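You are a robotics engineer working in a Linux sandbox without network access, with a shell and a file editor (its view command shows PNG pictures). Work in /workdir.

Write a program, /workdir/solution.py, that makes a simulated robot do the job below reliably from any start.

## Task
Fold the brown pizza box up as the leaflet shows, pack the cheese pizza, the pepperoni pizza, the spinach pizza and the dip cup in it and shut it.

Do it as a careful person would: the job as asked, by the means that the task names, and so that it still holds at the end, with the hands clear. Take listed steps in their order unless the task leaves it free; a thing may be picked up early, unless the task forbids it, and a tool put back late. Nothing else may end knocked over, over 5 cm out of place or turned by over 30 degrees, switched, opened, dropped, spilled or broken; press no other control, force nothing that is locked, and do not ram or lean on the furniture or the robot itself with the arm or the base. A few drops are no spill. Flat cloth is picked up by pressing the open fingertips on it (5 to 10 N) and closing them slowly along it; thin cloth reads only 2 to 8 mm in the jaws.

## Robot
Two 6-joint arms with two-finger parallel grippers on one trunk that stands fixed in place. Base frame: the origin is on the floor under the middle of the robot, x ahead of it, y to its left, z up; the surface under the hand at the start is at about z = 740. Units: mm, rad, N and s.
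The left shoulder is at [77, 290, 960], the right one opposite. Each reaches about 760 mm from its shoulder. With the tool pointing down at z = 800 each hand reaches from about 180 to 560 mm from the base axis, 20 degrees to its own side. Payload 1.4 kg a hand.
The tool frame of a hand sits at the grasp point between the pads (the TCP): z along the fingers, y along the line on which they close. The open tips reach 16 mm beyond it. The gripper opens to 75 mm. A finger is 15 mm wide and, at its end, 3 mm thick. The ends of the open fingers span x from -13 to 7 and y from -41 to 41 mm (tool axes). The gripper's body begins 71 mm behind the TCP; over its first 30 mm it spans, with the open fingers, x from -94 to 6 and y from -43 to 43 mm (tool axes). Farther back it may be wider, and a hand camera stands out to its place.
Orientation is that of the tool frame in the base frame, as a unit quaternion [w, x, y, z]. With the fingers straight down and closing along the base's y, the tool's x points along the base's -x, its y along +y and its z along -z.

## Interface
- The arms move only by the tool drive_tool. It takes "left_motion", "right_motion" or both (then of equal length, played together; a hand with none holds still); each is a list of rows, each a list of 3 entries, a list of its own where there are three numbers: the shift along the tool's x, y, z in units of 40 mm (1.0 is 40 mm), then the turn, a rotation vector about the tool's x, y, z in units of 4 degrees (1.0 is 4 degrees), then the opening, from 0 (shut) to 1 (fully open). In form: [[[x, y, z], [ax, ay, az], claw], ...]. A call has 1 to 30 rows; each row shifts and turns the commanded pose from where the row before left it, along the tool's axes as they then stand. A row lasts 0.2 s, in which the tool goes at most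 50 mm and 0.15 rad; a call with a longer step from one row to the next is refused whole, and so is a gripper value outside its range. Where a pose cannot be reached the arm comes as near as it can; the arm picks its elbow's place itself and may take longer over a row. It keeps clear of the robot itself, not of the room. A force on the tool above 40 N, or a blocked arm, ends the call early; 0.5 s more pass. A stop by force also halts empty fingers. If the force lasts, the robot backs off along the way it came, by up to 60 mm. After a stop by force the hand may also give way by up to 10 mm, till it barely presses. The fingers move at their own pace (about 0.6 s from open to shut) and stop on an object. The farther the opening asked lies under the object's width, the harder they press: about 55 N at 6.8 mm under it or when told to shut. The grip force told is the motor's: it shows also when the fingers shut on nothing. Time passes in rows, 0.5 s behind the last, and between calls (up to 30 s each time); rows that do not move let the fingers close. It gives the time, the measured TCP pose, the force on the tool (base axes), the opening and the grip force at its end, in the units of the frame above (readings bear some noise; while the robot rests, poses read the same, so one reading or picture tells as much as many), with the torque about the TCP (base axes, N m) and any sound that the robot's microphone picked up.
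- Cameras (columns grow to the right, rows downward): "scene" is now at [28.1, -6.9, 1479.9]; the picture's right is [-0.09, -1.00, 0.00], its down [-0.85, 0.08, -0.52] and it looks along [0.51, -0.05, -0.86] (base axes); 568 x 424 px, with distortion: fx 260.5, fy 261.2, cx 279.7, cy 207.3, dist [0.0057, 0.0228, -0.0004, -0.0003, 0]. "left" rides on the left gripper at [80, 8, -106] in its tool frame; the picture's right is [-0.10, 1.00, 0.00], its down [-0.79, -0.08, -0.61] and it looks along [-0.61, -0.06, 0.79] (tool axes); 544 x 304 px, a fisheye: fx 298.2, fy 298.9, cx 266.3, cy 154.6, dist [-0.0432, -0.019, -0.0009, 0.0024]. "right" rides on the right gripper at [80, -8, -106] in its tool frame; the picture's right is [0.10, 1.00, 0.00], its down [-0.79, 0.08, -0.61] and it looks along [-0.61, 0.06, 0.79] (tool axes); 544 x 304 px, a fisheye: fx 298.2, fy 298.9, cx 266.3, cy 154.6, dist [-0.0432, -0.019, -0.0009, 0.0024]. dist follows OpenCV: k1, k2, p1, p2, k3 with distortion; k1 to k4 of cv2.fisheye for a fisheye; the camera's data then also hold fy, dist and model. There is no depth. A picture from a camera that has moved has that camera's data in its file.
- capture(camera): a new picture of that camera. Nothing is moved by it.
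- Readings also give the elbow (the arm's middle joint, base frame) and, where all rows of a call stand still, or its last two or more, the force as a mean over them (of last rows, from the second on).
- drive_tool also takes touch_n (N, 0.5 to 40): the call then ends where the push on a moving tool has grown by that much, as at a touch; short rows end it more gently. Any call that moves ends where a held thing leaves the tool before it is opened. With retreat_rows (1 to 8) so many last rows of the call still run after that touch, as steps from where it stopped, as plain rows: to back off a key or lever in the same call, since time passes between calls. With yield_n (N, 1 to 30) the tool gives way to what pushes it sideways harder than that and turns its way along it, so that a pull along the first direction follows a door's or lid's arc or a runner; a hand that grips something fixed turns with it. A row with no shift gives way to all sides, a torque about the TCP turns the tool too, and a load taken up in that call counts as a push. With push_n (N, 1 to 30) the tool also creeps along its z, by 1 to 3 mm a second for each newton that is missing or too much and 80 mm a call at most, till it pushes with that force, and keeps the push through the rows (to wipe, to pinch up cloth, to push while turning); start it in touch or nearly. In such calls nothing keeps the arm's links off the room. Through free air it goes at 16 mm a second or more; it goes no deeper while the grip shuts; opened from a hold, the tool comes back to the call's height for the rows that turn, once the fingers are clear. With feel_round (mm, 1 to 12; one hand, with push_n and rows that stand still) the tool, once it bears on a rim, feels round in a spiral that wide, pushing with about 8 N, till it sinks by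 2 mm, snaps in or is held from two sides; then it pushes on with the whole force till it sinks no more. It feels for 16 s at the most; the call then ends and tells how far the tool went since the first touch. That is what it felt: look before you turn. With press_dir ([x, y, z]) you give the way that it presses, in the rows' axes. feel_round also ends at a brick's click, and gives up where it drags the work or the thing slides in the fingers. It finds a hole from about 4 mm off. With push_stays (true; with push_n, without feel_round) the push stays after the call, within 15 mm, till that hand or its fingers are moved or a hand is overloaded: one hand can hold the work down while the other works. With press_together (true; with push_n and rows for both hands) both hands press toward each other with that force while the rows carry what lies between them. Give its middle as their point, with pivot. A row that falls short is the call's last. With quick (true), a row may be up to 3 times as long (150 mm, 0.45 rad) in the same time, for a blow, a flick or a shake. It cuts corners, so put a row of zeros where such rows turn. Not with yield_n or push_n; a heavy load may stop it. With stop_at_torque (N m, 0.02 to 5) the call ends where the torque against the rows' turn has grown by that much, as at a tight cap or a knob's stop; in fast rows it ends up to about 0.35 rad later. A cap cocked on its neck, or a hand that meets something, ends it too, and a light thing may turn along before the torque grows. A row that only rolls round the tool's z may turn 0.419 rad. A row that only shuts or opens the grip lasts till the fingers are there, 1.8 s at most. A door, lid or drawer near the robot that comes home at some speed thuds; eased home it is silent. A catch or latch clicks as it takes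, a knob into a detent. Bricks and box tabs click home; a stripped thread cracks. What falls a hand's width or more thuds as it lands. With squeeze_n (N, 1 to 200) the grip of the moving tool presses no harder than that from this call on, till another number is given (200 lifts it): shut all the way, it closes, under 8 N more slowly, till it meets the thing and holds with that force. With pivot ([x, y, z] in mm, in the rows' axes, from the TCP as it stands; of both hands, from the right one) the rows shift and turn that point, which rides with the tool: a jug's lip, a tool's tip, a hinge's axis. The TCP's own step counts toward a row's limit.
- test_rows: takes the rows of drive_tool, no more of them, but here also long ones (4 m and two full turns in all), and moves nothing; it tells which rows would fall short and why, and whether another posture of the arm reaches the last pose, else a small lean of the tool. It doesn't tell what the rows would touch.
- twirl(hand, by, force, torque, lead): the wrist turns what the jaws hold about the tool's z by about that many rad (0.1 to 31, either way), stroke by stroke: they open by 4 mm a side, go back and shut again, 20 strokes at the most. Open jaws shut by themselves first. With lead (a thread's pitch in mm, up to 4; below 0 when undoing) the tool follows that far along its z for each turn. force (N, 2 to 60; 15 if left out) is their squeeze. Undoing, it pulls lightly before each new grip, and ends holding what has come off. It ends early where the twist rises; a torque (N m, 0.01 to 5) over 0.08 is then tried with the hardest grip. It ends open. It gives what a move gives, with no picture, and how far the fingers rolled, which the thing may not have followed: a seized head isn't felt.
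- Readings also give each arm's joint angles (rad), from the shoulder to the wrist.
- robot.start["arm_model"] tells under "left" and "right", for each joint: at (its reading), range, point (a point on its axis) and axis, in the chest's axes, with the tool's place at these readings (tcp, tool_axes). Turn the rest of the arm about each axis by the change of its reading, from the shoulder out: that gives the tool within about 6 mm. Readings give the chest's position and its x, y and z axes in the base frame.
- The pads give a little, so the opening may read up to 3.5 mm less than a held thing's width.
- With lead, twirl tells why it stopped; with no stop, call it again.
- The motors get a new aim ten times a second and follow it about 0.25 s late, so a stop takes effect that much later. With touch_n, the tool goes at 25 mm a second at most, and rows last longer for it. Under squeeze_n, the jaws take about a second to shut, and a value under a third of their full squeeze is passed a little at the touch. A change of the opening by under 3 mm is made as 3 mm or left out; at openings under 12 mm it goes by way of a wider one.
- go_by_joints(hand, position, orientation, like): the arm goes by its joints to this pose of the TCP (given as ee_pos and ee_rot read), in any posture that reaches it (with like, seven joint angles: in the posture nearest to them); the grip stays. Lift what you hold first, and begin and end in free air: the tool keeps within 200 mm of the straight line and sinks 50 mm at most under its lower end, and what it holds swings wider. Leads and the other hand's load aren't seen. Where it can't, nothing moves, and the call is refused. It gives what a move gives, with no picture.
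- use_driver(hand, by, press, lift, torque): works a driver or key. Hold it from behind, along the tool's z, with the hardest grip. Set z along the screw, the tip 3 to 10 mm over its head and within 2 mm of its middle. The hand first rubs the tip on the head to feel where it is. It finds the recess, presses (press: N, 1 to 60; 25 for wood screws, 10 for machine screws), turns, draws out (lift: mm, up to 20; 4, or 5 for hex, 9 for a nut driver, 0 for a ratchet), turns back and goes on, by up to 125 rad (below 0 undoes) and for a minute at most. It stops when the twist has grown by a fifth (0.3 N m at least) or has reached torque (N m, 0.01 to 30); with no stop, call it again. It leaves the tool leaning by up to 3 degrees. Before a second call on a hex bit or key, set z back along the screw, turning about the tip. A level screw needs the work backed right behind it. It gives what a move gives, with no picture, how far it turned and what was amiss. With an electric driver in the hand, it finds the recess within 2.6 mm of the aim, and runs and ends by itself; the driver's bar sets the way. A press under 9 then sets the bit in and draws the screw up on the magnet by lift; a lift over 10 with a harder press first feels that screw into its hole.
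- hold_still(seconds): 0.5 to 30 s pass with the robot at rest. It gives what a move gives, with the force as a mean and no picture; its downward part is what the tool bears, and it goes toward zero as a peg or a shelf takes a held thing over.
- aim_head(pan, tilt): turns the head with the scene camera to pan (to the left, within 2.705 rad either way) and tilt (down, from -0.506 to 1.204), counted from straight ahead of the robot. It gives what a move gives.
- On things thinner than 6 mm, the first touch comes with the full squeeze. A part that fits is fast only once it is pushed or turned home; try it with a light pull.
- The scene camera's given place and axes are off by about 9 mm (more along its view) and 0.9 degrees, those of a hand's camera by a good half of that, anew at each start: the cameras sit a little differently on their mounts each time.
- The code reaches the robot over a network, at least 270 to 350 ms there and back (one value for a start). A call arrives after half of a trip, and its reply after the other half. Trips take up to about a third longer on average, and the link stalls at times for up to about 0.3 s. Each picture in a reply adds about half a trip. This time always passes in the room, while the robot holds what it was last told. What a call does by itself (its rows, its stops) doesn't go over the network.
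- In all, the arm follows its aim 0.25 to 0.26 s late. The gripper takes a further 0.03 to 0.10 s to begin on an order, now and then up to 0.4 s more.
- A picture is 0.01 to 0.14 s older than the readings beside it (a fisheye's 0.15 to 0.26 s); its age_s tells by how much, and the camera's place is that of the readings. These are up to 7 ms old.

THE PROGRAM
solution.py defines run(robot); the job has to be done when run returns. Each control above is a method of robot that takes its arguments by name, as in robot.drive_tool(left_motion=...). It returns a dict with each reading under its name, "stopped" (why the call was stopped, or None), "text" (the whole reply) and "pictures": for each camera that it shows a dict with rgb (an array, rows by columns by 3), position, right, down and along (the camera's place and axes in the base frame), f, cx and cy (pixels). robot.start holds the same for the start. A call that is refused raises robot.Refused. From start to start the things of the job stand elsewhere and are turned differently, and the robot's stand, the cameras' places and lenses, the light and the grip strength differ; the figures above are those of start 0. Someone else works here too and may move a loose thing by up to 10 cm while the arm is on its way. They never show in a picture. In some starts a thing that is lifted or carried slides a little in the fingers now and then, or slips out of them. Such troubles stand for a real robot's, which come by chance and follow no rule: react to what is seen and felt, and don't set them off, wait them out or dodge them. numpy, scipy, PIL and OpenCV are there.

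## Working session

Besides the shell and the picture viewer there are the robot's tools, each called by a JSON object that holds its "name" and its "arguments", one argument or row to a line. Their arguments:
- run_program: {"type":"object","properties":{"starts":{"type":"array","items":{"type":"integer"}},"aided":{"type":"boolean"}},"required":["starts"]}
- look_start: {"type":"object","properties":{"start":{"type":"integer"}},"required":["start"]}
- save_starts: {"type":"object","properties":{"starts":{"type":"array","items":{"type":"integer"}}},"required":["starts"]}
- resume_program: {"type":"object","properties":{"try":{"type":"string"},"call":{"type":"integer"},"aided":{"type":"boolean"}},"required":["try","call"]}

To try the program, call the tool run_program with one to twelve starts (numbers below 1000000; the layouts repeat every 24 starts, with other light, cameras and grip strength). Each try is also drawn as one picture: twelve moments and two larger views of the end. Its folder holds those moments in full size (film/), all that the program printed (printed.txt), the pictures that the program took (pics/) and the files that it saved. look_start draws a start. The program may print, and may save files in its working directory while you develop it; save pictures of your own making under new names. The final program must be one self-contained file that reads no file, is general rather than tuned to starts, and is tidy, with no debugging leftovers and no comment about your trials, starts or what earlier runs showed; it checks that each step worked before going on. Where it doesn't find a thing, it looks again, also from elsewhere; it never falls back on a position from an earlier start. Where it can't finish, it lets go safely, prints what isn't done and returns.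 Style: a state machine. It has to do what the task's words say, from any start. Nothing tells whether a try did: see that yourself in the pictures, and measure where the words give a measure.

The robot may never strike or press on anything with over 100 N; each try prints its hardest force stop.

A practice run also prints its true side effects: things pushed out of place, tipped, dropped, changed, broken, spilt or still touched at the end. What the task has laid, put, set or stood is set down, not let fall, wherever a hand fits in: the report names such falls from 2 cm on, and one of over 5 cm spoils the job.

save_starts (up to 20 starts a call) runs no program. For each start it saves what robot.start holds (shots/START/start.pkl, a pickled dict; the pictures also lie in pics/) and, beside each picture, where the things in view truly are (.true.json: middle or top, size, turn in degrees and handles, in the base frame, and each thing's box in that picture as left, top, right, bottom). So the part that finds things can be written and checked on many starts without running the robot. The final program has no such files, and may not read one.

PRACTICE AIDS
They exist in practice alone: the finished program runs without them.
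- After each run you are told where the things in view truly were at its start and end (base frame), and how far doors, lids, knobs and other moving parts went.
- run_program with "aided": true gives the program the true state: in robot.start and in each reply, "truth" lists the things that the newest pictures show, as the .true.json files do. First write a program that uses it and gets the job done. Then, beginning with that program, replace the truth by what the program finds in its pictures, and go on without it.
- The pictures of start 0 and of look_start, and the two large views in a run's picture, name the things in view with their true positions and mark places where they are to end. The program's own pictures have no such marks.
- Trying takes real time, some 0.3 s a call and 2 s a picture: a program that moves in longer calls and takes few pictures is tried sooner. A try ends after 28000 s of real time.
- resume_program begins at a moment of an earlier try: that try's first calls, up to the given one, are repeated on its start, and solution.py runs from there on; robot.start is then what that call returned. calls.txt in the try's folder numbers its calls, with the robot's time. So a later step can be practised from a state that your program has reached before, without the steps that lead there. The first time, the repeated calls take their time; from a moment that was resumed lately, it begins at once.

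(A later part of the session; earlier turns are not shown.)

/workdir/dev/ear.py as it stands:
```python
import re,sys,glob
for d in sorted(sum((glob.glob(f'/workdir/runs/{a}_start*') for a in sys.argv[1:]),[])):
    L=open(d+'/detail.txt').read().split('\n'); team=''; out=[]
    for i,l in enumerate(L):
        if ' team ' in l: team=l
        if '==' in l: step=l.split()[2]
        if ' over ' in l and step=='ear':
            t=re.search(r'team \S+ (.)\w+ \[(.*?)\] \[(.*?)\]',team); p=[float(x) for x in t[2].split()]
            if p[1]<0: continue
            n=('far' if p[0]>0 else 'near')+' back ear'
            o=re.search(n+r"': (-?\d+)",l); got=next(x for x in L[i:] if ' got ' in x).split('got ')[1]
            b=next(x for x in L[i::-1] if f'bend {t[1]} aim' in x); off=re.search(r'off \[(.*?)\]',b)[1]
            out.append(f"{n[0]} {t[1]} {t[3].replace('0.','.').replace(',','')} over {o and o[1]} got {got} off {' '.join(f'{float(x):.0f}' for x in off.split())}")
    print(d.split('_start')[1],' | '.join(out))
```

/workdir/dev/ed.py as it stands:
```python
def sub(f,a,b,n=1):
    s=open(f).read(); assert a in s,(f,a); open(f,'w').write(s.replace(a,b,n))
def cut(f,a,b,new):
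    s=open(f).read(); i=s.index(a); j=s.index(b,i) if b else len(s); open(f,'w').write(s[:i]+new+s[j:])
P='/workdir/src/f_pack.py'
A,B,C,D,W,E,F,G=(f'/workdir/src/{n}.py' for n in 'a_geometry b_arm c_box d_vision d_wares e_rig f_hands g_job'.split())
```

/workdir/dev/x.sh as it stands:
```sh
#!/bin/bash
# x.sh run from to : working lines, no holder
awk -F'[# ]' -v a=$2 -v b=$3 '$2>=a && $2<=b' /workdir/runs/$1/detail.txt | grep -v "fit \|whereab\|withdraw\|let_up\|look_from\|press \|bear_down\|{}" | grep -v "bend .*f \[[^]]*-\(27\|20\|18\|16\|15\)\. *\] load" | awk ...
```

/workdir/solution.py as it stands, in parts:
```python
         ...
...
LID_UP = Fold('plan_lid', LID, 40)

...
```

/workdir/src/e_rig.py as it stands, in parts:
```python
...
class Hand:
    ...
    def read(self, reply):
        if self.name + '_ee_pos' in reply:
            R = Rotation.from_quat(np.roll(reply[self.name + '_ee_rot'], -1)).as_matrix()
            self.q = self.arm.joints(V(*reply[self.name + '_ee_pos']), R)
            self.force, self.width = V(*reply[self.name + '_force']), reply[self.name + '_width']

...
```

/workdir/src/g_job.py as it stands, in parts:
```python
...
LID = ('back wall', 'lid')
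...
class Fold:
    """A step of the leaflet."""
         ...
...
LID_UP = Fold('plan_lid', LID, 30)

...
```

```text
truly, at the start (base frame, mm): brown pizza box middle [492.0, -14.0, 741.0], turned 167.0 degrees; cheese pizza middle [494.0, 420.0, 760.0], turned 104.0 degrees; brown pizza box inside top [492.0, -16.0, 743.0], turned 167.0 degrees; pepperoni pizza middle [419.0, -482.0, 760.0], turned -36.0 degrees; spinach pizza middle [397.0, 395.0, 760.0], turned -176.0 degrees; dip cup middle [516.0, -458.0, 762.0], turned -76.0 degrees; brown pizza box right back ear middle [353.0, -106.0, 741.0], turned to 0.0 degrees (shut 90.0, open 0.0); brown pizza box right lid wing middle [336.0, -224.0, 741.0], turned to 0.0 degrees (shut 90.0, open 0.0); brown pizza box back wall middle [465.0, -132.0, 741.0], turned to -0.0 degrees (shut 90.0, open 0.0); brown pizza box lid middle [440.0, -244.0, 741.0], turned to 0.0 degrees (shut 90.0, open 0.0); brown pizza box right front ear middle [407.0, 131.0, 741.0], turned to -0.0 degrees (shut 90.0, open 0.0); brown pizza box right side middle [379.0, 12.0, 741.0], turned to 0.0 degrees (shut 90.0, open 0.0); brown pizza box lid flap middle [415.0, -353.0, 741.0], turned to 0.0 degrees (shut 90.0, open 0.0); brown pizza box left lid wing middle [542.0, -271.0, 741.0], turned to 0.0 degrees (shut 90.0, open 0.0); brown pizza box left back ear middle [578.0, -157.0, 741.0], turned to 0.0 degrees (shut 90.0, open 0.0); brown pizza box front wall middle [519.0, 104.0, 741.0], turned to -0.0 degrees (shut 90.0, open 0.0)
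truly, at the end (base frame, mm): brown pizza box middle [401.0, 81.0, 741.0], turned 179.0 degrees; cheese pizza middle [357.0, 121.0, 751.0], turned 54.0 degrees; brown pizza box inside top [401.0, 79.0, 743.0], turned 179.0 degrees; pepperoni pizza middle [355.0, 39.0, 751.0], turned 25.0 degrees; spinach pizza middle [439.0, 116.0, 751.0], turned 38.0 degrees; dip cup middle [433.0, 37.0, 753.0], turned 107.0 degrees; serving board middle [467.0, -470.0, 746.0], turned -76.0 degrees; serving board middle [445.0, 407.0, 746.0], turned 104.0 degrees; brown pizza box lid flap middle [395.0, -191.0, 908.0], turned to 59.0 degrees (shut 90.0, open 0.0); brown pizza box wall top middle [403.0, 174.0, 790.0], turned to 79.8 degrees (shut 90.0, open 0.0); brown pizza box front wall middle [403.0, 178.0, 766.0], turned to 89.5 degrees (shut 90.0, open 0.0); brown pizza box inner wall middle [402.0, 171.0, 767.0], turned to 99.2 degrees (shut 90.0, open 0.0)
truly, parts that move: brown pizza box right back ear turns from 90 (shut) to 0 (open) degrees: 0 at the start, -71.1 to 146.3 on the way, 87.4 at the end; brown pizza box right lid wing turns from 90 (shut) to 0 (open) degrees: 0 at the start, 0 to 172 on the way, 103.2 at the end; brown pizza box back wall turns from 90 (shut) to 0 (open) degrees: -0 at the start, -1.6 to 90.7 on the way, 39.8 at the end; brown pizza box lid turns from 90 (shut) to 0 (open) degrees: 0 at the start, -2 to 14.8 on the way, -0.3 at the end; brown pizza box right front ear turns from 90 (shut) to 0 (open) degrees: -0 at the start, -71.1 to 148.9 on the way, 89.6 at the end; brown pizza box right side turns from 90 (shut) to 0 (open) degrees: 0 at the start, 0 to 158.5 on the way, 88.7 at the end; brown pizza box lid flap turns from 90 (shut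) to 0 (open) degrees: 0 at the start, 0 to 101.6 on the way, 59 at the end; brown pizza box left lid wing turns from 90 (shut) to 0 (open) degrees: 0 at the start, 0 to 172 on the way, 91.5 at the end
[6 calibrate] [47 shift] [69 shift] [88 side] got 94/94 -40/-37 -38/-38
[127 side] got 94/95 -42/-40 -39/-40
[160 ear] got 88/86 92/92
[190 ear] got 94/92 91/92
[218 front] got 52/52 63/50 2/15
[254 tuck] #269 heard: click, click
got 92/90 94/80 95/99
[285 ear] got 85/85
[313 ear] got 90/89
[341 ear] got 87/87
[371 wing] got 92/92
[414 wing] got 105/103
[448 flap] got 60/59
[485 pack] [506 pack] [528 pack] [550 pack] [577 lid] got 38/40 1/0
[612 lid] got 38/40 1/0
[640 lid] got 38/40 1/0
[668 lid] got 37/40 2/0
[696 lid] got 37/40 2/0
[724 give_up] Not finished: the box is not shut
[730 None]
```

```bash
cd /workdir; cat /tmp/d1.txt | grep -v "^The box" | cut -c1-330; python3 - <<'E'
exec(open('/workdir/dev/ed.py').read())
sub(G,"LID_UP = Fold('plan_lid', LID, 40)","LID_UP = Fold('plan_lid', LID, 30)")
E
python3 dev/ear.py 090 | cut -c1-260
```

```text
0 278.0 shift[390. -84.] side4.2 side3.4 ear1.6 ear2.8 front2.7 tuck1.7 ear3.6 ear2.6 wing3.5 wing3.2 flap1.6 h55 pack(0.0,0) h66 pack(0.5,0) h66 pack(2.4,0) h66 pack(2.2,0) lid5.0 shut t=1107 cpu=81
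2 238.0 shift[410. -84.] side6.7 side4.5 ear1.6 ear3.2 front2.7 tuck1.7 ear3.9 ear2.3 wing4.8 wing4.3 flap1.6 h111 pack(5.6,36) h66 pack(4.0,22) h62 pack(3.8,22) h68 pack(0.0,0) lid4.9 shut t=1119 cpu=115
6 326.0 shift[395. -48.] side4.5 side3.4 ear1.4 ear3.1 front3.0 tuck1.7 ear4.2 ear3.0 wing3.5 wing3.6 flap1.7 shift[428. -84.] h58 pack(0.7,12) h65 pack(3.9,22) h63 pack(3.0,22) h67 pack(0.0,0) lid4.9 shut t=1142 cpu=75
8 290.0 shift[395. -84.] side4.3 side3.4 ear1.6 ear2.8 front2.7 tuck1.7 ear3.9 ear2.5 wing3.6 wing3.4 flap1.6 h65 pack(3.0,22) h63 pack(4.1,22) h58 pack(0.0,0) h66 pack(0.0,0) lid4.9 shut t=1091 cpu=79
9 326.0 shift[395. -84.] side4.3 side3.4 ear1.6 ear2.8 front3.1 tuck1.7 ear3.9 ear2.5 wing3.6 wing3.4 flap1.6 shift[428. -84.] h65 pack(3.0,22) h67 pack(0.1,0) h63 pack(3.5,22) h67 pack(2.6,12) lid5.0 shut t=1139 cpu=250
11 270.0 shift[380. -66.] side4.1 side3.1 ear1.6 ear2.8 front2.7 tuck1.7 ear3.9 ear3.0 wing3.3 wing3.3 flap1.6 h108 pack(3.0,22) h66 pack(3.9,30) h64 pack(1.1,12) h68 pack(0.0,0) lid4.9 shut t=1095 cpu=140
12 286.0 shift[395. -84.] side4.3 side3.4 ear1.6 ear2.8 front2.7 tuck1.7 ear3.9 ear2.5 wing3.6 wing3.4 flap1.6 h65 pack(3.0,22) h66 pack(0.4,0) h58 pack(0.1,0) h65 pack(2.5,12) lid5.0 shut t=1097 cpu=145
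14 278.0 shift[390. -84.] side4.2 side3.4 ear1.6 ear2.8 front2.7 tuck1.7 ear3.6 ear2.6 wing3.5 wing3.2 flap1.6 h65 pack(3.0,22) h66 pack(4.1,22) h63 pack(5.0,30) h68 pack(0.0,0) lid4.9 shut t=1104 cpu=86
20 218.0 shift[395.  60.] side4.3 side4.5 ear1.6 ear2.8 front2.7 tuck1.7 ear4.1 ear2.9 wing3.6 wing4.4 flap1.6 h67 pack(3.0,12) h65 pack(3.0,22) h65 pack(6.0,36) h59 pack(0.3,12) lid5.0 shut t=1120 cpu=182
22 242.0 shift[355. -78.] side3.3 side make_room4.5 shift[410. -78.] side4.7 ear1.6 ear3.4 front2.7 tuck1.7 ear4.0 ear2.4 wing4.8 wing4.3 shift[395. -84.] flap1.6 h56 pack(0.0,0) h66 pack(0.4,0) h66 pack(2.2,0) h66 pack(2.2,0) lid5.0 shut t=1196 cpu=306
23 290.0 shift[395. -84.] side4.3 side3.4 ear1.6 ear2.8 front2.7 tuck1.7 ear3.9 ear2.5 wing3.6 wing3.4 flap1.6 h58 pack(0.0,0) h64 pack(0.4,0) h66 pack(2.8,12) h67 pack(2.8,22) lid5.0 shut t=1102 cpu=109
1 f l .3 -.16 -.94 over 144 got 88/86 off -6 -5 0 | n r .1 .14 -.98 over 147 got 89/87 off 1 3 -2
10 f l .14 -.1 -.98 over 146 got 90/87 off -9 2 -1 | n r .11 .14 -.98 over 146 got 90/88 off 1 3 -1
13 f l .28 -.2 -.94 over 145 got 87/85 off -1 0 -1 | n r .12 .13 -.98 over 148 got 89/88 off 4 4 -1
15 f l .27 -.22 -.94 over 148 got 89/88 off -5 6 -5 | n r .13 .12 -.98 over 146 got 87/86 off -1 -1 -1
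16 f l .14 -.1 -.98 over 145 got 88/87 off -9 -0 1 | n r .11 .14 -.98 over 151 got 92/90 off -2 -3 -3
17 f r .14 .1 -.98 over 143 got 86/85 off -2 -0 1 | n r .11 .14 -.98 over 147 got 90/88 off 3 3 -2
18 f l .27 -.21 -.94 over 142 got 86/85 off -12 9 -7 | n r .12 .12 -.98 over 149 got 91/89 off -3 2 -3
19 f r -.0 -.0 -1.0 over 140 got 84/84 off -16 -4 6 | f r -.0 -.0 -1.0 over 146 got 88/87 off -21 -7 7 | n r .13 .12 -.98 over 148 got 88/88 off 4 1 -2
21 f r .14 .1 -.98 over 143 got 85/85 off -10 4 -1 | f l .14 -.1 -.98 over 150 got 90/89 off -15 -5 4 | n l .11 -.14 -.98 over 146 got 87/87 off 4 4 -1
3 f l .45 -.22 -.87 over 153 got 93/91 off 0 -1 3 | n r .09 .15 -.98 over 149 got 90/89 off -2 -3 -6
4 f l .14 -.1 -.98 over 129 got 79/77 off -20 7 -8 | f r .14 .1 -.98 over 149 got 89/88 off -13 -5 0 | n r .11 .13 -.98 over 148 got 89/87 off 0 -3 -3
7 f l .15 -.09 -.98 over 136 got 82/81 off -6 -1 1 | n r .11 .14 -.98 over 151 got 92/90 off 1 1 -1
```

```bash
cd /workdir; echo "--10"; W=125 dev/x.sh 090_start10 372 405 | grep -v "place\|==" | head -14; echo "--13"; W=125 dev/x.sh 090_start13 365 392 | grep -v "place\|==" | head -12; for s in 10 13; do grep " place " runs/090_start$s/detail.txt | sed -n '12p' | cut -c1-60; grep "fit scene" runs/090_start$s/detail.txt | sed -n '14p'; done
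```

```text
--10
#372 got 103/104
#372 team 5.3 left [-135.7 290 0] [0.19, -0.25, -0.95] holder [35 210 3] [0.25, 0.48, -0.84]
#384 land l [-135.9 290.1 -2.7] off [-3.1 1.2 3] f [0 0 0] load [5.7 -2.2 -34] F [-3.3 2.6 11.8]
#385 l [-135.9 290.1 0.1] off [-3.5 0.8 0.6] f [0 0 -7] load [2.7 -0.7 -21.7] F [1.6 -0.7 4.2]
#386 l [-127.9 290.1 0.1] off [7.7 -3.3 3.5] f [22.5 -11.1 -7] load [23.3 -12.5 -17.8] F [-19.7 10.1 -2.5]
#387 l [-139.9 290.1 15.3] off [0.7 -1.1 0.1] f [0 0 0] load [-0.3 0.2 2.8] F [3.4 -0.3 -2.7]
#388 l [-139.8 290.1 0.1] off [-9 1.9 0.5] f [0 0 -7] load [3.1 -1 -18.7] F [-1.1 0.6 5.2]
#389 l [-127.4 290.1 0.1] off [46.9 -21.6 14.6] f [12 -5.9 -7] load [10.6 -4.3 -29.3] F [-3.6 1.4 1.9]
#390 l [-127.4 290.1 0.1] off [9.6 -6.8 3.3] f [0 0 0] load [0.7 0.7 -13.7] F [-1.4 0 3.1]
#405 got 2/0
#405 team 6.4 right [-135.7 265 0] [0.19, 0.48, -0.86] holder [35 310 3] [-0.17, -0.52, -0.84]
--13
#365 got 104/104
#365 team 5.0 left [-135.7 265 0] [0.18, -0.48, -0.86] holder [35 210 3] [0.25, 0.48, -0.84]
#374 land l [-135.7 265 -1] off [-5 2.2 1.2] f [0 0 0] load [4 -7.4 -23.6] F [-4.2 8.2 28.5]
#375 l [-135.8 265 -0.1] off [-5.2 2.1 0.1] f [0 0 -7] load [2.8 -4.8 -21.9] F [-1.4 7.3 25.5]
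#376 l [-127.8 265 -0.1] off [76.2 -19.3 26.5] f [22.5 -7.6 -7] load [3.6 0 2.1] F [-1.3 -0.2 0.7]
#377 l [-127.8 265 -0.1] off [19.1 -6.4 3.6] f [0 0 0] load [-9.1 8.6 21.6] F [5.6 1.6 1.4]
#392 got 3/0
#392 team 5.9 right [-135.7 290 0] [0.2, 0.47, -0.86] holder [35 310 3] [-0.17, -0.52, -0.84]
#397 place [380. -84. 740.] 19 43 218.0 580.0 {'chee': [425.
#430 fit scene 0.99 [379.7 -88.6   3.1] err [-8.3  4.4  1.1]
#384 place [395. -96. 740.] 6 26 230.0 680.0 {'chee': [472.0
#423 fit scene 0.98 [ 398.1 -107.8   -0.9] err [1.1 6.2 0.1]
```

```bash
cd /workdir; ls; wc -l src/*; cat dev/b.sh; ls runs | tail -30
```

```text
dev
pics
runs
shots
solution.py
src
start0
    68 src/a_geometry.py
   109 src/b_arm.py
   138 src/c_box.py
   279 src/d_vision.py
    93 src/d_wares.py
   388 src/e_rig.py
   471 src/f_hands.py
   195 src/f_pack.py
   381 src/g_job.py
  2122 total
#!/bin/bash
# b.sh [stop-before-state] [run-dir:call[:first-state] ...]
cd /workdir; cat src/[a-z]_*.py dev/hook.py ${EXP:+dev/$EXP.py} > solution.py
python3 - "$@" >> solution.py <<'P'
import sys,base64,glob,os,zlib,re
print('MOST =',os.environ.get('MOST',999)); print('PEEK =',os.environ.get('PEEK',0)); print('CHEAT =',os.environ.get('CHEAT',0)); print('EXTRA =',os.environ.get('EXTRA',0))
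a=sys.argv[1:] or ['']
print(f'LAST = {a[0]!r}; RESUMES = {{}}')
for r in a[1:]:
    run,n,first=(r.split(':')+[''])[:3]
    t=float(re.search(rf'^{n} ([\d.]+) s',open(f'/workdir/runs/{run}/calls.txt').read(),re.M)[1])
    print(f'RESUMES[{t}] = ({int(n)}, {base64.b64encode(zlib.compress(open(f"/workdir/runs/{run}/ck{int(n):04d}.pkl","rb").read()))!r}, {first!r})')
P
python3 -c "compile(open('/workdir/solution.py').read(),'s','exec')"
087_start10
087_start13
087_start22
087_start6
087_start7
088_start0
088_start11
088_start12
088_start14
088_start2
088_start20
088_start3
088_start4
088_start5
088_start6
088_start8
088_start9
089_start5
090_start1
090_start10
090_start13
090_start15
090_start16
090_start17
090_start18
090_start19
090_start21
090_start3
090_start4
090_start7
```

```bash
cd /workdir; cat src/g_job.py
```

```text
# ---------------------------------------------------------------- the job

FRONT = ('front wall', 'wall top', 'inner wall')
LID = ('back wall', 'lid')
ENDS_OF_BOX = ('far ', 'near ')
LOCKED = 245            # the least sum of the front's creases with the tabs in their slots
LOCKED_FRONT = {**dict(zip(FRONT, (90, 85, 95))), **{end + name: 90 for end in ENDS_OF_BOX for name in ('side', 'front ear')}}
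SET = .65               # the share of a bend, beyond its first 11 degrees, that stays


@dataclass(frozen=True)
class Fold:
    """A step of the leaflet."""
    plan: str               # the method that plans it
    creases: tuple
    least: float            # what they add up to when it is done
    rest: float = 0.        # where a single crease should come to rest
    most: float = 0.        # how far it may be bent for that
    before: str = 'base'    # the panel that bars this step once it is up


BACK_EARS = [Fold('plan_ear', (end + 'back ear',), 85, 92, 165, 'back wall') for end in ENDS_OF_BOX]
FOLDS = (*(Fold('plan_side', (end + 'side',), 83, 89, 160, end + 'front ear') for end in ENDS_OF_BOX),
         *(Fold('plan_ear', (end + 'front ear',), 78, 93, 165, 'front wall') for end in ENDS_OF_BOX),
         *(Fold('plan_ear', (end + 'side',), 80, 93, 165, 'front wall') for end in ENDS_OF_BOX),
         Fold('plan_front', FRONT, 80), Fold('plan_tuck', FRONT, LOCKED), *BACK_EARS,
         *(Fold('plan_wing', (end + 'wing',), 88, 89, 168, 'back wall') for end in ENDS_OF_BOX),
         Fold('plan_flap', ('flap',), 48, 53, 125, 'back wall'))
LID_UP = Fold('plan_lid', LID, 30)


class Job:
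    """The state machine: each state is a method that gives the name of the next. Every step that touches the box is followed
    by 'inspect', which measures what it did, and by 'choose', which repeats it or goes on."""
    MOST_TRIES, MOST_TROUBLES = 5, 25

    def __init__(self, robot):
        self.rig = Packer(robot)
        self.tries, self.troubles, self.calibrated = Counter(), 0, False
        self.fold, self.farther, self.places, self.pulls = None, Counter(), [], []
        self.place, self.thing, self.packed, self.undone = None, None, {}, 'the box is not folded'

    def step(self, state):
        try:
            return getattr(self, state)()
        except (Trouble, self.rig.robot.Refused) as trouble:
            print(f'{state}: {trouble}')
            self.troubles += 1
            self.rig.withdraw()
            return 'give_up' if self.troubles > self.MOST_TROUBLES else 'inspect' if self.calibrated else 'survey'

    def give_up(self):
        self.rig.withdraw()
        print('Not finished:', self.undone)

    # Looking

    def overview(self, guesses, span):
        """Clears the view and finds the box, in one of these states, with the scene camera; if need be from other sides."""
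        rig = self.rig
        for hand in rig.hands:
            rig.park(hand)
        for pan in (None, .3, -.3):
            if pan is not None:
                rig.note(rig.robot.aim_head(pan=pan, tilt=1.))
            view = rig.view()
            found = rig.whereabouts(view, guesses, span)
            if found:
                rig.box = found
                rig.unsettle(span / 13, 3)
            placed = [guess.moved(*rig.box.centre[:2], rig.box.yaw) for guess in guesses if guess.lid_side == rig.box.lid_side]
            free = list(rig.outcomes[-1])
            rig.box = fold_to_fit([view], placed, free, (20, 10, 5)) if free else placed[0]
            seen = rig.fit(view, skip=free)
            if pan is not None:
                rig.note(rig.robot.aim_head(pan=0., tilt=1.))
            if seen:
                return view
        raise Trouble('the box is not found')

    def survey(self):
        rig = self.rig
        rig.box = None
        rig.forget()
        rig.note(rig.robot.aim_head(pan=0., tilt=1.))
        for hand in rig.hands:
            rig.park(hand, afresh=True)
        view = self.overview([Box(450, -84 * side, 0, side) for side in (1, -1)], 400)
        plan = Plan(view)
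        rig.table_edge, rig.leaflet = plan.table_edge(), plan.leaflet(rig.box)
        return 'calibrate'

    def calibrate(self):
        rig = self.rig
        before = rig.view()
        for hand in rig.hands:
            rig.calibrate(hand)
            rig.park(hand)
        after = rig.view()
        before.p, before.R = after.p, after.R
        for view in (before, after):
            view.register(rig.box, np.diag(np.repeat([20., 1], 3) ** 2))
        say('moved px', norm(before.project(rig.box.rim[0]) - after.project(rig.box.rim[0])).max())
        if norm(before.project(rig.box.rim[0]) - after.project(rig.box.rim[0])).max() > 1.5:
            raise Trouble('the blank has been moved')
        self.calibrated = True
        return 'inspect'

    def inspect(self):
        """Finds the box and the things, and measures the creases that the last step has worked on, and any back ear that it has knocked."""
        rig = self.rig
        view = self.overview([rig.box.folded(outcome) for outcome in rig.outcomes], 130)
        self.note_table(view)
        free = list(rig.outcomes[-1])
        if free:
            views = [view]
            for _ in range(2):
                hand, aim = rig.vantage(self.fold.creases, views[1:])
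                views.append(rig.look_from(hand, aim))
                rig.park(hand)
                rig.fit(views[-1], skip=free, earlier=views[:-1])
                rig.box = fold_to_fit(views, [rig.box.folded(outcome) for outcome in rig.outcomes], free)
            measured(self, free, views)
            short = self.fold.rest - rig.box.folds(self.fold.creases)
            if 0 < short < .6 * self.fold.rest:
                self.farther[self.fold] += min(short / SET, 15)
            if rig.box.folds(FRONT) > LOCKED - 60 * (rig.clicks > 1):
                rig.box = rig.box.folded(LOCKED_FRONT)
        rig.outcomes = [{}]
        for fold in BACK_EARS:
            if fold.creases[0] not in free and rig.box.folds(LID) < 20 and rig.box.folds(fold.creases) > 60 and view.shows_undone(rig.box, *fold.creases):
                self.fold = fold
                rig.expect(fold.creases, [45], [8])
                return 'inspect'
        return 'choose'

    def note_table(self, view):
        """Notes where the things and their boards are, and the best place for the box."""
        rig, plan = self.rig, Plan(view)
        rig.table_edge, rig.leaflet = plan.table_edge(), plan.leaflet(rig.box)
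        laid = {thing: foot for thing, foot in rig.feet.items() if rig.box.holds(foot)}
        rig.feet = {**laid, **rig.things_in(view)}
        if self.thing in rig.feet and rig.box.holds(rig.feet[self.thing]):
            self.note_packed(laid.get(self.thing, rig.feet[self.thing]))
        rig.feet = {**{thing: foot for thing, foot in rig.feet.items() if not rig.box.holds(foot)},
                    **{thing: rig.box.at(*spot) for thing, spot in self.packed.items()}}
        rig.boards = plan.boards(rig.box, rig.table_edge, [foot for foot in rig.feet.values() if not rig.box.holds(foot)])
        self.note_places(plan)

    def note_places(self, plan):
        """Ranks the places to which the box can be slid: square to the robot, within easy reach, clear of the other things.
        Flat panels are best taken up well on the table or well over its edge."""
        rig, box, room = self.rig, self.rig.box, plan.room(self.rig.box, self.rig.table_edge)
        creased = box.angles['flap'] > 40
        least = max(rig.table_edge + 102, 395) if creased else 395
        goals = np.array([(*box.centre[:2], box.yaw)] + [(least + x, y, 0) for x in range(-40, 31, 5) for y in range(-204, 205, 6)])
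        outline = np.unique(((box.rim[0] - box.centre) @ box.axes * [.1, .1 * box.lid_side, 0]).round(), axis=0) * 10

        def placed(points, poses):
            return points @ rot(Z, poses[:, 2]).transpose(0, 2, 1) + poses[:, None] * [1, 1, 0]

        gaps = [sample(room, plan.cells(placed(outline, goals[0] + (goals - goals[0]) * share))[..., ::-1]).min(1) for share in (.33, .67, 1)]
        x, y, yaw = goals.T
        costs = abs(x - least) + abs(y + 84 * box.lid_side) / 2 + 5 * abs(yaw) + 4 * np.maximum(45 - gaps[-1], 0) + 20 * np.maximum(10 - np.min(gaps, 0), 0)
        if creased:
            costs += 3 * np.maximum(least - x, 0) * (least > 395)
        else:
            far_side = placed(np.array([(91, y * box.lid_side, 0) for y in range(-150, 330, 30)]), goals)
            costs += 4 * np.maximum(130 - rig.before_leaflet(far_side).min(1), 0)
        for name, edge in (('near side', V(-140, 0, 0)), ('near wing', V(-127.7, 250 * box.lid_side, 0))):
            costs += 8 * np.maximum(22 - abs(placed(edge[None], goals)[:, 0, 0] - rig.table_edge - 6.5), 0) * (box.angles[name] < 15)
        order = 1 + costs[1:].argsort()
        self.places = [box.moved(*goals[i]) for i in order if costs[i] < costs[order[0]] + 250]
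        self.place = self.places[0] if costs[0] > costs[order[0]] + (35 if box.angles['far side'] < 40 else 55) else None
        say('place', self.places[0].centre, round(costs[order[0]]), round(costs[0]), rig.table_edge, rig.leaflet.min(), {t.name[:4]: f.round().tolist() for t, f in rig.feet.items()})

    def note_packed(self, foot):
        """Counts the thing in hand as packed if that place, where it has been seen, is in the box."""
        if self.rig.box.holds(foot):
            self.packed[self.thing] = (foot - self.rig.box.centre) @ self.rig.box.axes
            self.thing = None

    def is_due(self, fold):
        """Whether a fold has still to be made. A little less will do where it has been made more than once."""
        box, allowance = self.rig.box, 2 * max(self.tries['make_fold', fold] - 1, 0)
        return box.folds(fold.creases) < fold.least - allowance and box.angles[fold.before] < 30

    def choose(self):
        """Picks the first step that is not done yet."""
        rig, box = self.rig, self.rig.box
        folds = [fold for fold in FOLDS if self.is_due(fold)]
        loose = [thing for thing in THINGS if thing not in self.packed]
        self.fold = folds[0] if folds else LID_UP
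        if folds:
            unseated = box.folds(FRONT) > LOCKED and rig.clicks < 2 and self.tries['seat', FRONT] < 2
            state, what = ('seat', FRONT) if unseated else ('make_fold', self.fold)
            self.undone = f'the {self.fold.creases[0]} is not folded, {len(loose)} things are not packed and the box is not shut'
        elif loose:
            state, self.thing, what = 'pack', loose[0], loose[0]
            self.undone = f'not packed: {", ".join(thing.name for thing in loose)}; the box is not shut'
        elif self.pulls and self.tries['put_board_back', len(self.pulls)] < 2:
            state, what = 'put_board_back', len(self.pulls)
        elif box.folds(LID) < 176.5:
            state = 'make_fold' if box.folds(LID) < LID_UP.least else 'shut' if box.folds(LID) < 168 else 'press_lid'
            what, self.undone = LID_UP, 'the box is not shut'
        else:
            return 'finish'
        if self.place and box.folds(LID) < 10 and self.tries['shift', what] < 3 and not self.tries['make_room', what]:
            state = 'shift'
        rig.failures = self.tries[state, what]
        self.tries[state, what] += 1
        return state if self.tries[state, what] <= self.MOST_TRIES else 'give_up'

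    def finish(self):
        for hand in self.rig.hands:
            self.rig.park(hand)
        print('The box is folded, packed and shut.')

    # Folding

    def make_fold(self):
        try:
            plan = getattr(self, self.fold.plan)()
        except NoRoom:
            return 'make_room'
        self.rig.bend(*plan, self.farther[self.fold] / 10)
        return 'inspect'

    def make_room(self):
        """Finds the best place for the box at which the hands can make the fold."""
        rig, box, tried = self.rig, self.rig.box, [self.rig.box]
        self.tries['make_room', self.fold] += 1
        for place in self.places:
            if len(tried) < 20 and min(norm(place.centre - other.centre) for other in tried) > 17:
                tried.append(place)
                rig.box = box.moved(*place.centre[:2], 0)
                try:
                    getattr(self, self.fold.plan)()
                    self.place = rig.box
                    return 'shift'
                except NoRoom:
                    continue
                finally:
                    rig.box, rig.outcomes = box, [{}]
        return 'give_up'

    def shift(self):
        floor = [(0, 2)] if self.packed else [(x, y) for x in range(-70, 71, 20) for y in (-70, -40, -10)]
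        self.rig.drag(self.place, [floor, [(x, y) for x in range(-70, 71, 20) for y in (230, 260)]])
        return 'inspect'

    def seat(self):
        """Presses the inner wall right down, so that its tabs click home."""
        rig = self.rig
        aims = [(hand, Aim(rig.box.at(0, -91, 52), plumb(way * rig.box.axes[:, 1]), .8)) for hand in rig.hands for way in (1, -1)]
        hand, aim = min(aims, key=lambda pair: rig.strain(pair[0], pair[1:]) + norm(pair[1].point - pair[0].arm.base) / 100)
        rig.press(hand, aim, 32)
        rig.let_up(hand)
        return 'inspect'

    # The plan for a fold is the working hand, its strokes, the other hand's stance and press, and the seconds to hold the bend.

    def overbend(self):
        return min(self.fold.rest / SET + 11 + self.farther[self.fold], self.fold.most)

    def plan_panel(self, edges, spots):
        """Takes a panel up at one of these points of its edge and bends it over, while the other hand presses on one of the spots.
        The edge of a flat panel has to lie well on the table or hang over."""
        rig, (name,), angle = self.rig, self.fold.creases, self.overbend()
        creases = [Crease(rig.box, name, V(*edge, 0)) for edge in edges]
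        margins = [crease.at(0, crease.width)[0] - rig.table_edge for crease in creases]
        options = [(abs(lean) / 12, hand, crease.scoop(sign, lean, angle, margin < 0, (25, 29, 18)[rig.failures % 3]))
                   for crease, margin in zip(creases, margins) if not -7 < margin < 20 or crease.rest > 15
                   for hand in rig.hands for lean in (0, -14, 14) for sign in (1, -1)]
        return *rig.team(options, spots, [rig.box.folded({name: a}) for a in (45, 90, angle)]), 27, 12

    def plan_side(self):
        name, = self.fold.creases
        sign = PANELS[name][2][0]
        self.rig.expect([name.replace('side', part) for part in ('side', 'front ear', 'back ear')], (45, 0, 0), (86, -10, -10), (91, -28, -28))
        return self.plan_panel([(140 * sign, y) for y in range(-60, 61, 30)], [(x * sign, y) for x in range(-35, 26, 15) for y in range(-80, 81, 20)])

    def plan_wing(self):
        sign = PANELS[self.fold.creases[0]][2][0]
        self.rig.expect(self.fold.creases, [45], [96])
        return self.plan_panel([(127.7 * sign, y) for y in range(215, 291, 25)], [(x * sign, y) for x in range(-35, 26, 15) for y in range(170, 311, 20)])

    def plan_flap(self):
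        self.rig.expect(self.fold.creases, [28], [60])
        return self.plan_panel([(x, 367) for x in (-30, 0, 30)], [(x, y) for x in range(-40, 41, 20) for y in range(195, 271, 15)])

    def plan_ear(self):
        """Rolls an ear in. A side that leans out is drawn in by its front ear."""
        rig, name, angle = self.rig, self.fold.creases[0].replace('side', 'front ear'), self.overbend()
        toward = PANELS[name][2][1]
        crease = Crease(rig.box, name, V(138 * np.sign(PANELS[name][3][0, 0]), 127 * toward, 0))
        leans = [(hand, tilt, rot(np.cross(crease.foot - hand.arm.base, Z), tilt)) for hand in rig.hands for tilt in (0, 10, 20, 30)]
        options = [((tilt / 18) ** 2 + (first + 8) / 18, hand, crease.roll(sign, lean, first, angle, self.fold.rest, 22 * (toward < 0)))
                   for hand, tilt, lean in leans for sign in (1, -1) for first in (-8, 7, 22)]
        spots = [(x, y) for x in range(-40, 41, 20) for y in ((0, 20, 40, 60, 80) if toward < 0 else (-50, -30, 200, 230, 260, 290))]
        rig.expect([name, PANELS[name][0]][:1 + (toward < 0)], (45, 86), (88, 76), (88, 86))
        return *rig.team(options, spots, [rig.box.folded({name: a}) for a in (90, angle)], grip=.8), 16, 12

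    def team_for_front(self, strokes, rows):
        rig = self.rig
        options = [(abs(lean) / 12 + abs(x) / 25, hand, strokes(Front(rig.box, x), sign, lean))
                   for hand in rig.hands for x in (0, -15, 15) for lean in (0, -14, 14) for sign in (1, -1)]
        boxes = [rig.box.folded(dict(zip(FRONT, (90, a, a)))) for a in (30, 50)]
        return rig.team(options, [(x, y) for x in range(-40, 41, 20) for y in rows], boxes, grip=.8)

    def plan_front(self):
        self.rig.expect(FRONT, (22, 15, 0), (52, 47, 2))
        return *self.team_for_front(Front.scoop, range(-10, 61, 14)), 18, 10

    def plan_tuck(self):
        self.rig.clicks = 0
        self.rig.expect(FRONT, (55, 55, 35), (88, 75, 60), (90, 83, 96))
        return *self.team_for_front(Front.tuck, (60, 80, 120, 160)), 20, 1

    def plan_lid(self):
        rig = self.rig
        options = [(abs(lean) / 12, hand, Lid(rig.box).lift(sign, lean)) for hand in rig.hands for lean in (0, -14, 14, -26, 26) for sign in (1, -1)]
        boxes = [rig.box.folded(dict(zip(LID, angles))) for angles in ((45, 20), (90, 14))]
        rig.expect(LID, (8, 10), (30, 2), (30, 42), (40, 11))
        return *rig.team(options, [(x, y) for x in (-8, 0, 8) for y in (-12, -4, 4)], boxes), 15, 10

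    # Packing and shutting

    def pack(self):
        rig = self.rig
        in_sight = self.thing in rig.feet and self.tries['pack', self.thing] % 3
        foot = rig.feet[self.thing] if in_sight else rig.seek(self.thing)
        self.note_packed(foot)
        try:
            if self.thing:
                rig.transfer(self.thing, foot)
        except NoRoom:
            rig.feet[self.thing] = foot
            return 'pull_board'
        return 'inspect'

    def pull_board(self):
        rig, foot = self.rig, self.rig.feet[self.thing]
        for hand in rig.hands:
            rig.park(hand)
        self.pulls.append(rig.pull(foot, Plan(rig.view()).board_under(rig.box, rig.table_edge, foot)))
        return 'inspect'

    def put_board_back(self):
        self.rig.slide(*self.pulls[-1])
        self.pulls.pop()
        return 'inspect'

    def expect_lid(self):
        rest = min(self.rig.box.angles['flap'], 70)
        self.rig.expect((*LID, 'flap'), (90, 90, 88), (88, 76, rest), (50, 50, rest))

    def shut(self):
        self.expect_lid()
        self.rig.shut()
        return 'inspect'

    def press_lid(self):
        """Pushes a lid that stands a little ajar right down."""
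        rig = self.rig
        self.expect_lid()
        hand, top = rig.hands[::rig.box.lid_side][1], Lid(rig.box).guide(166, 50.5)
        rig.travel(hand, top.shifted(60 * Z))
        rig.move(hand, top.shifted(8 * Z, force=-2 * Z), top.but(force=-4 * Z), speed=5, still=2)
        peek(hand, 'press', 0)
        rig.wait(10)
        rig.let_up(hand)
        return 'inspect'


def run(robot):
    job, state = Job(robot), 'survey'
    while state:
        state = job.step(state)
```

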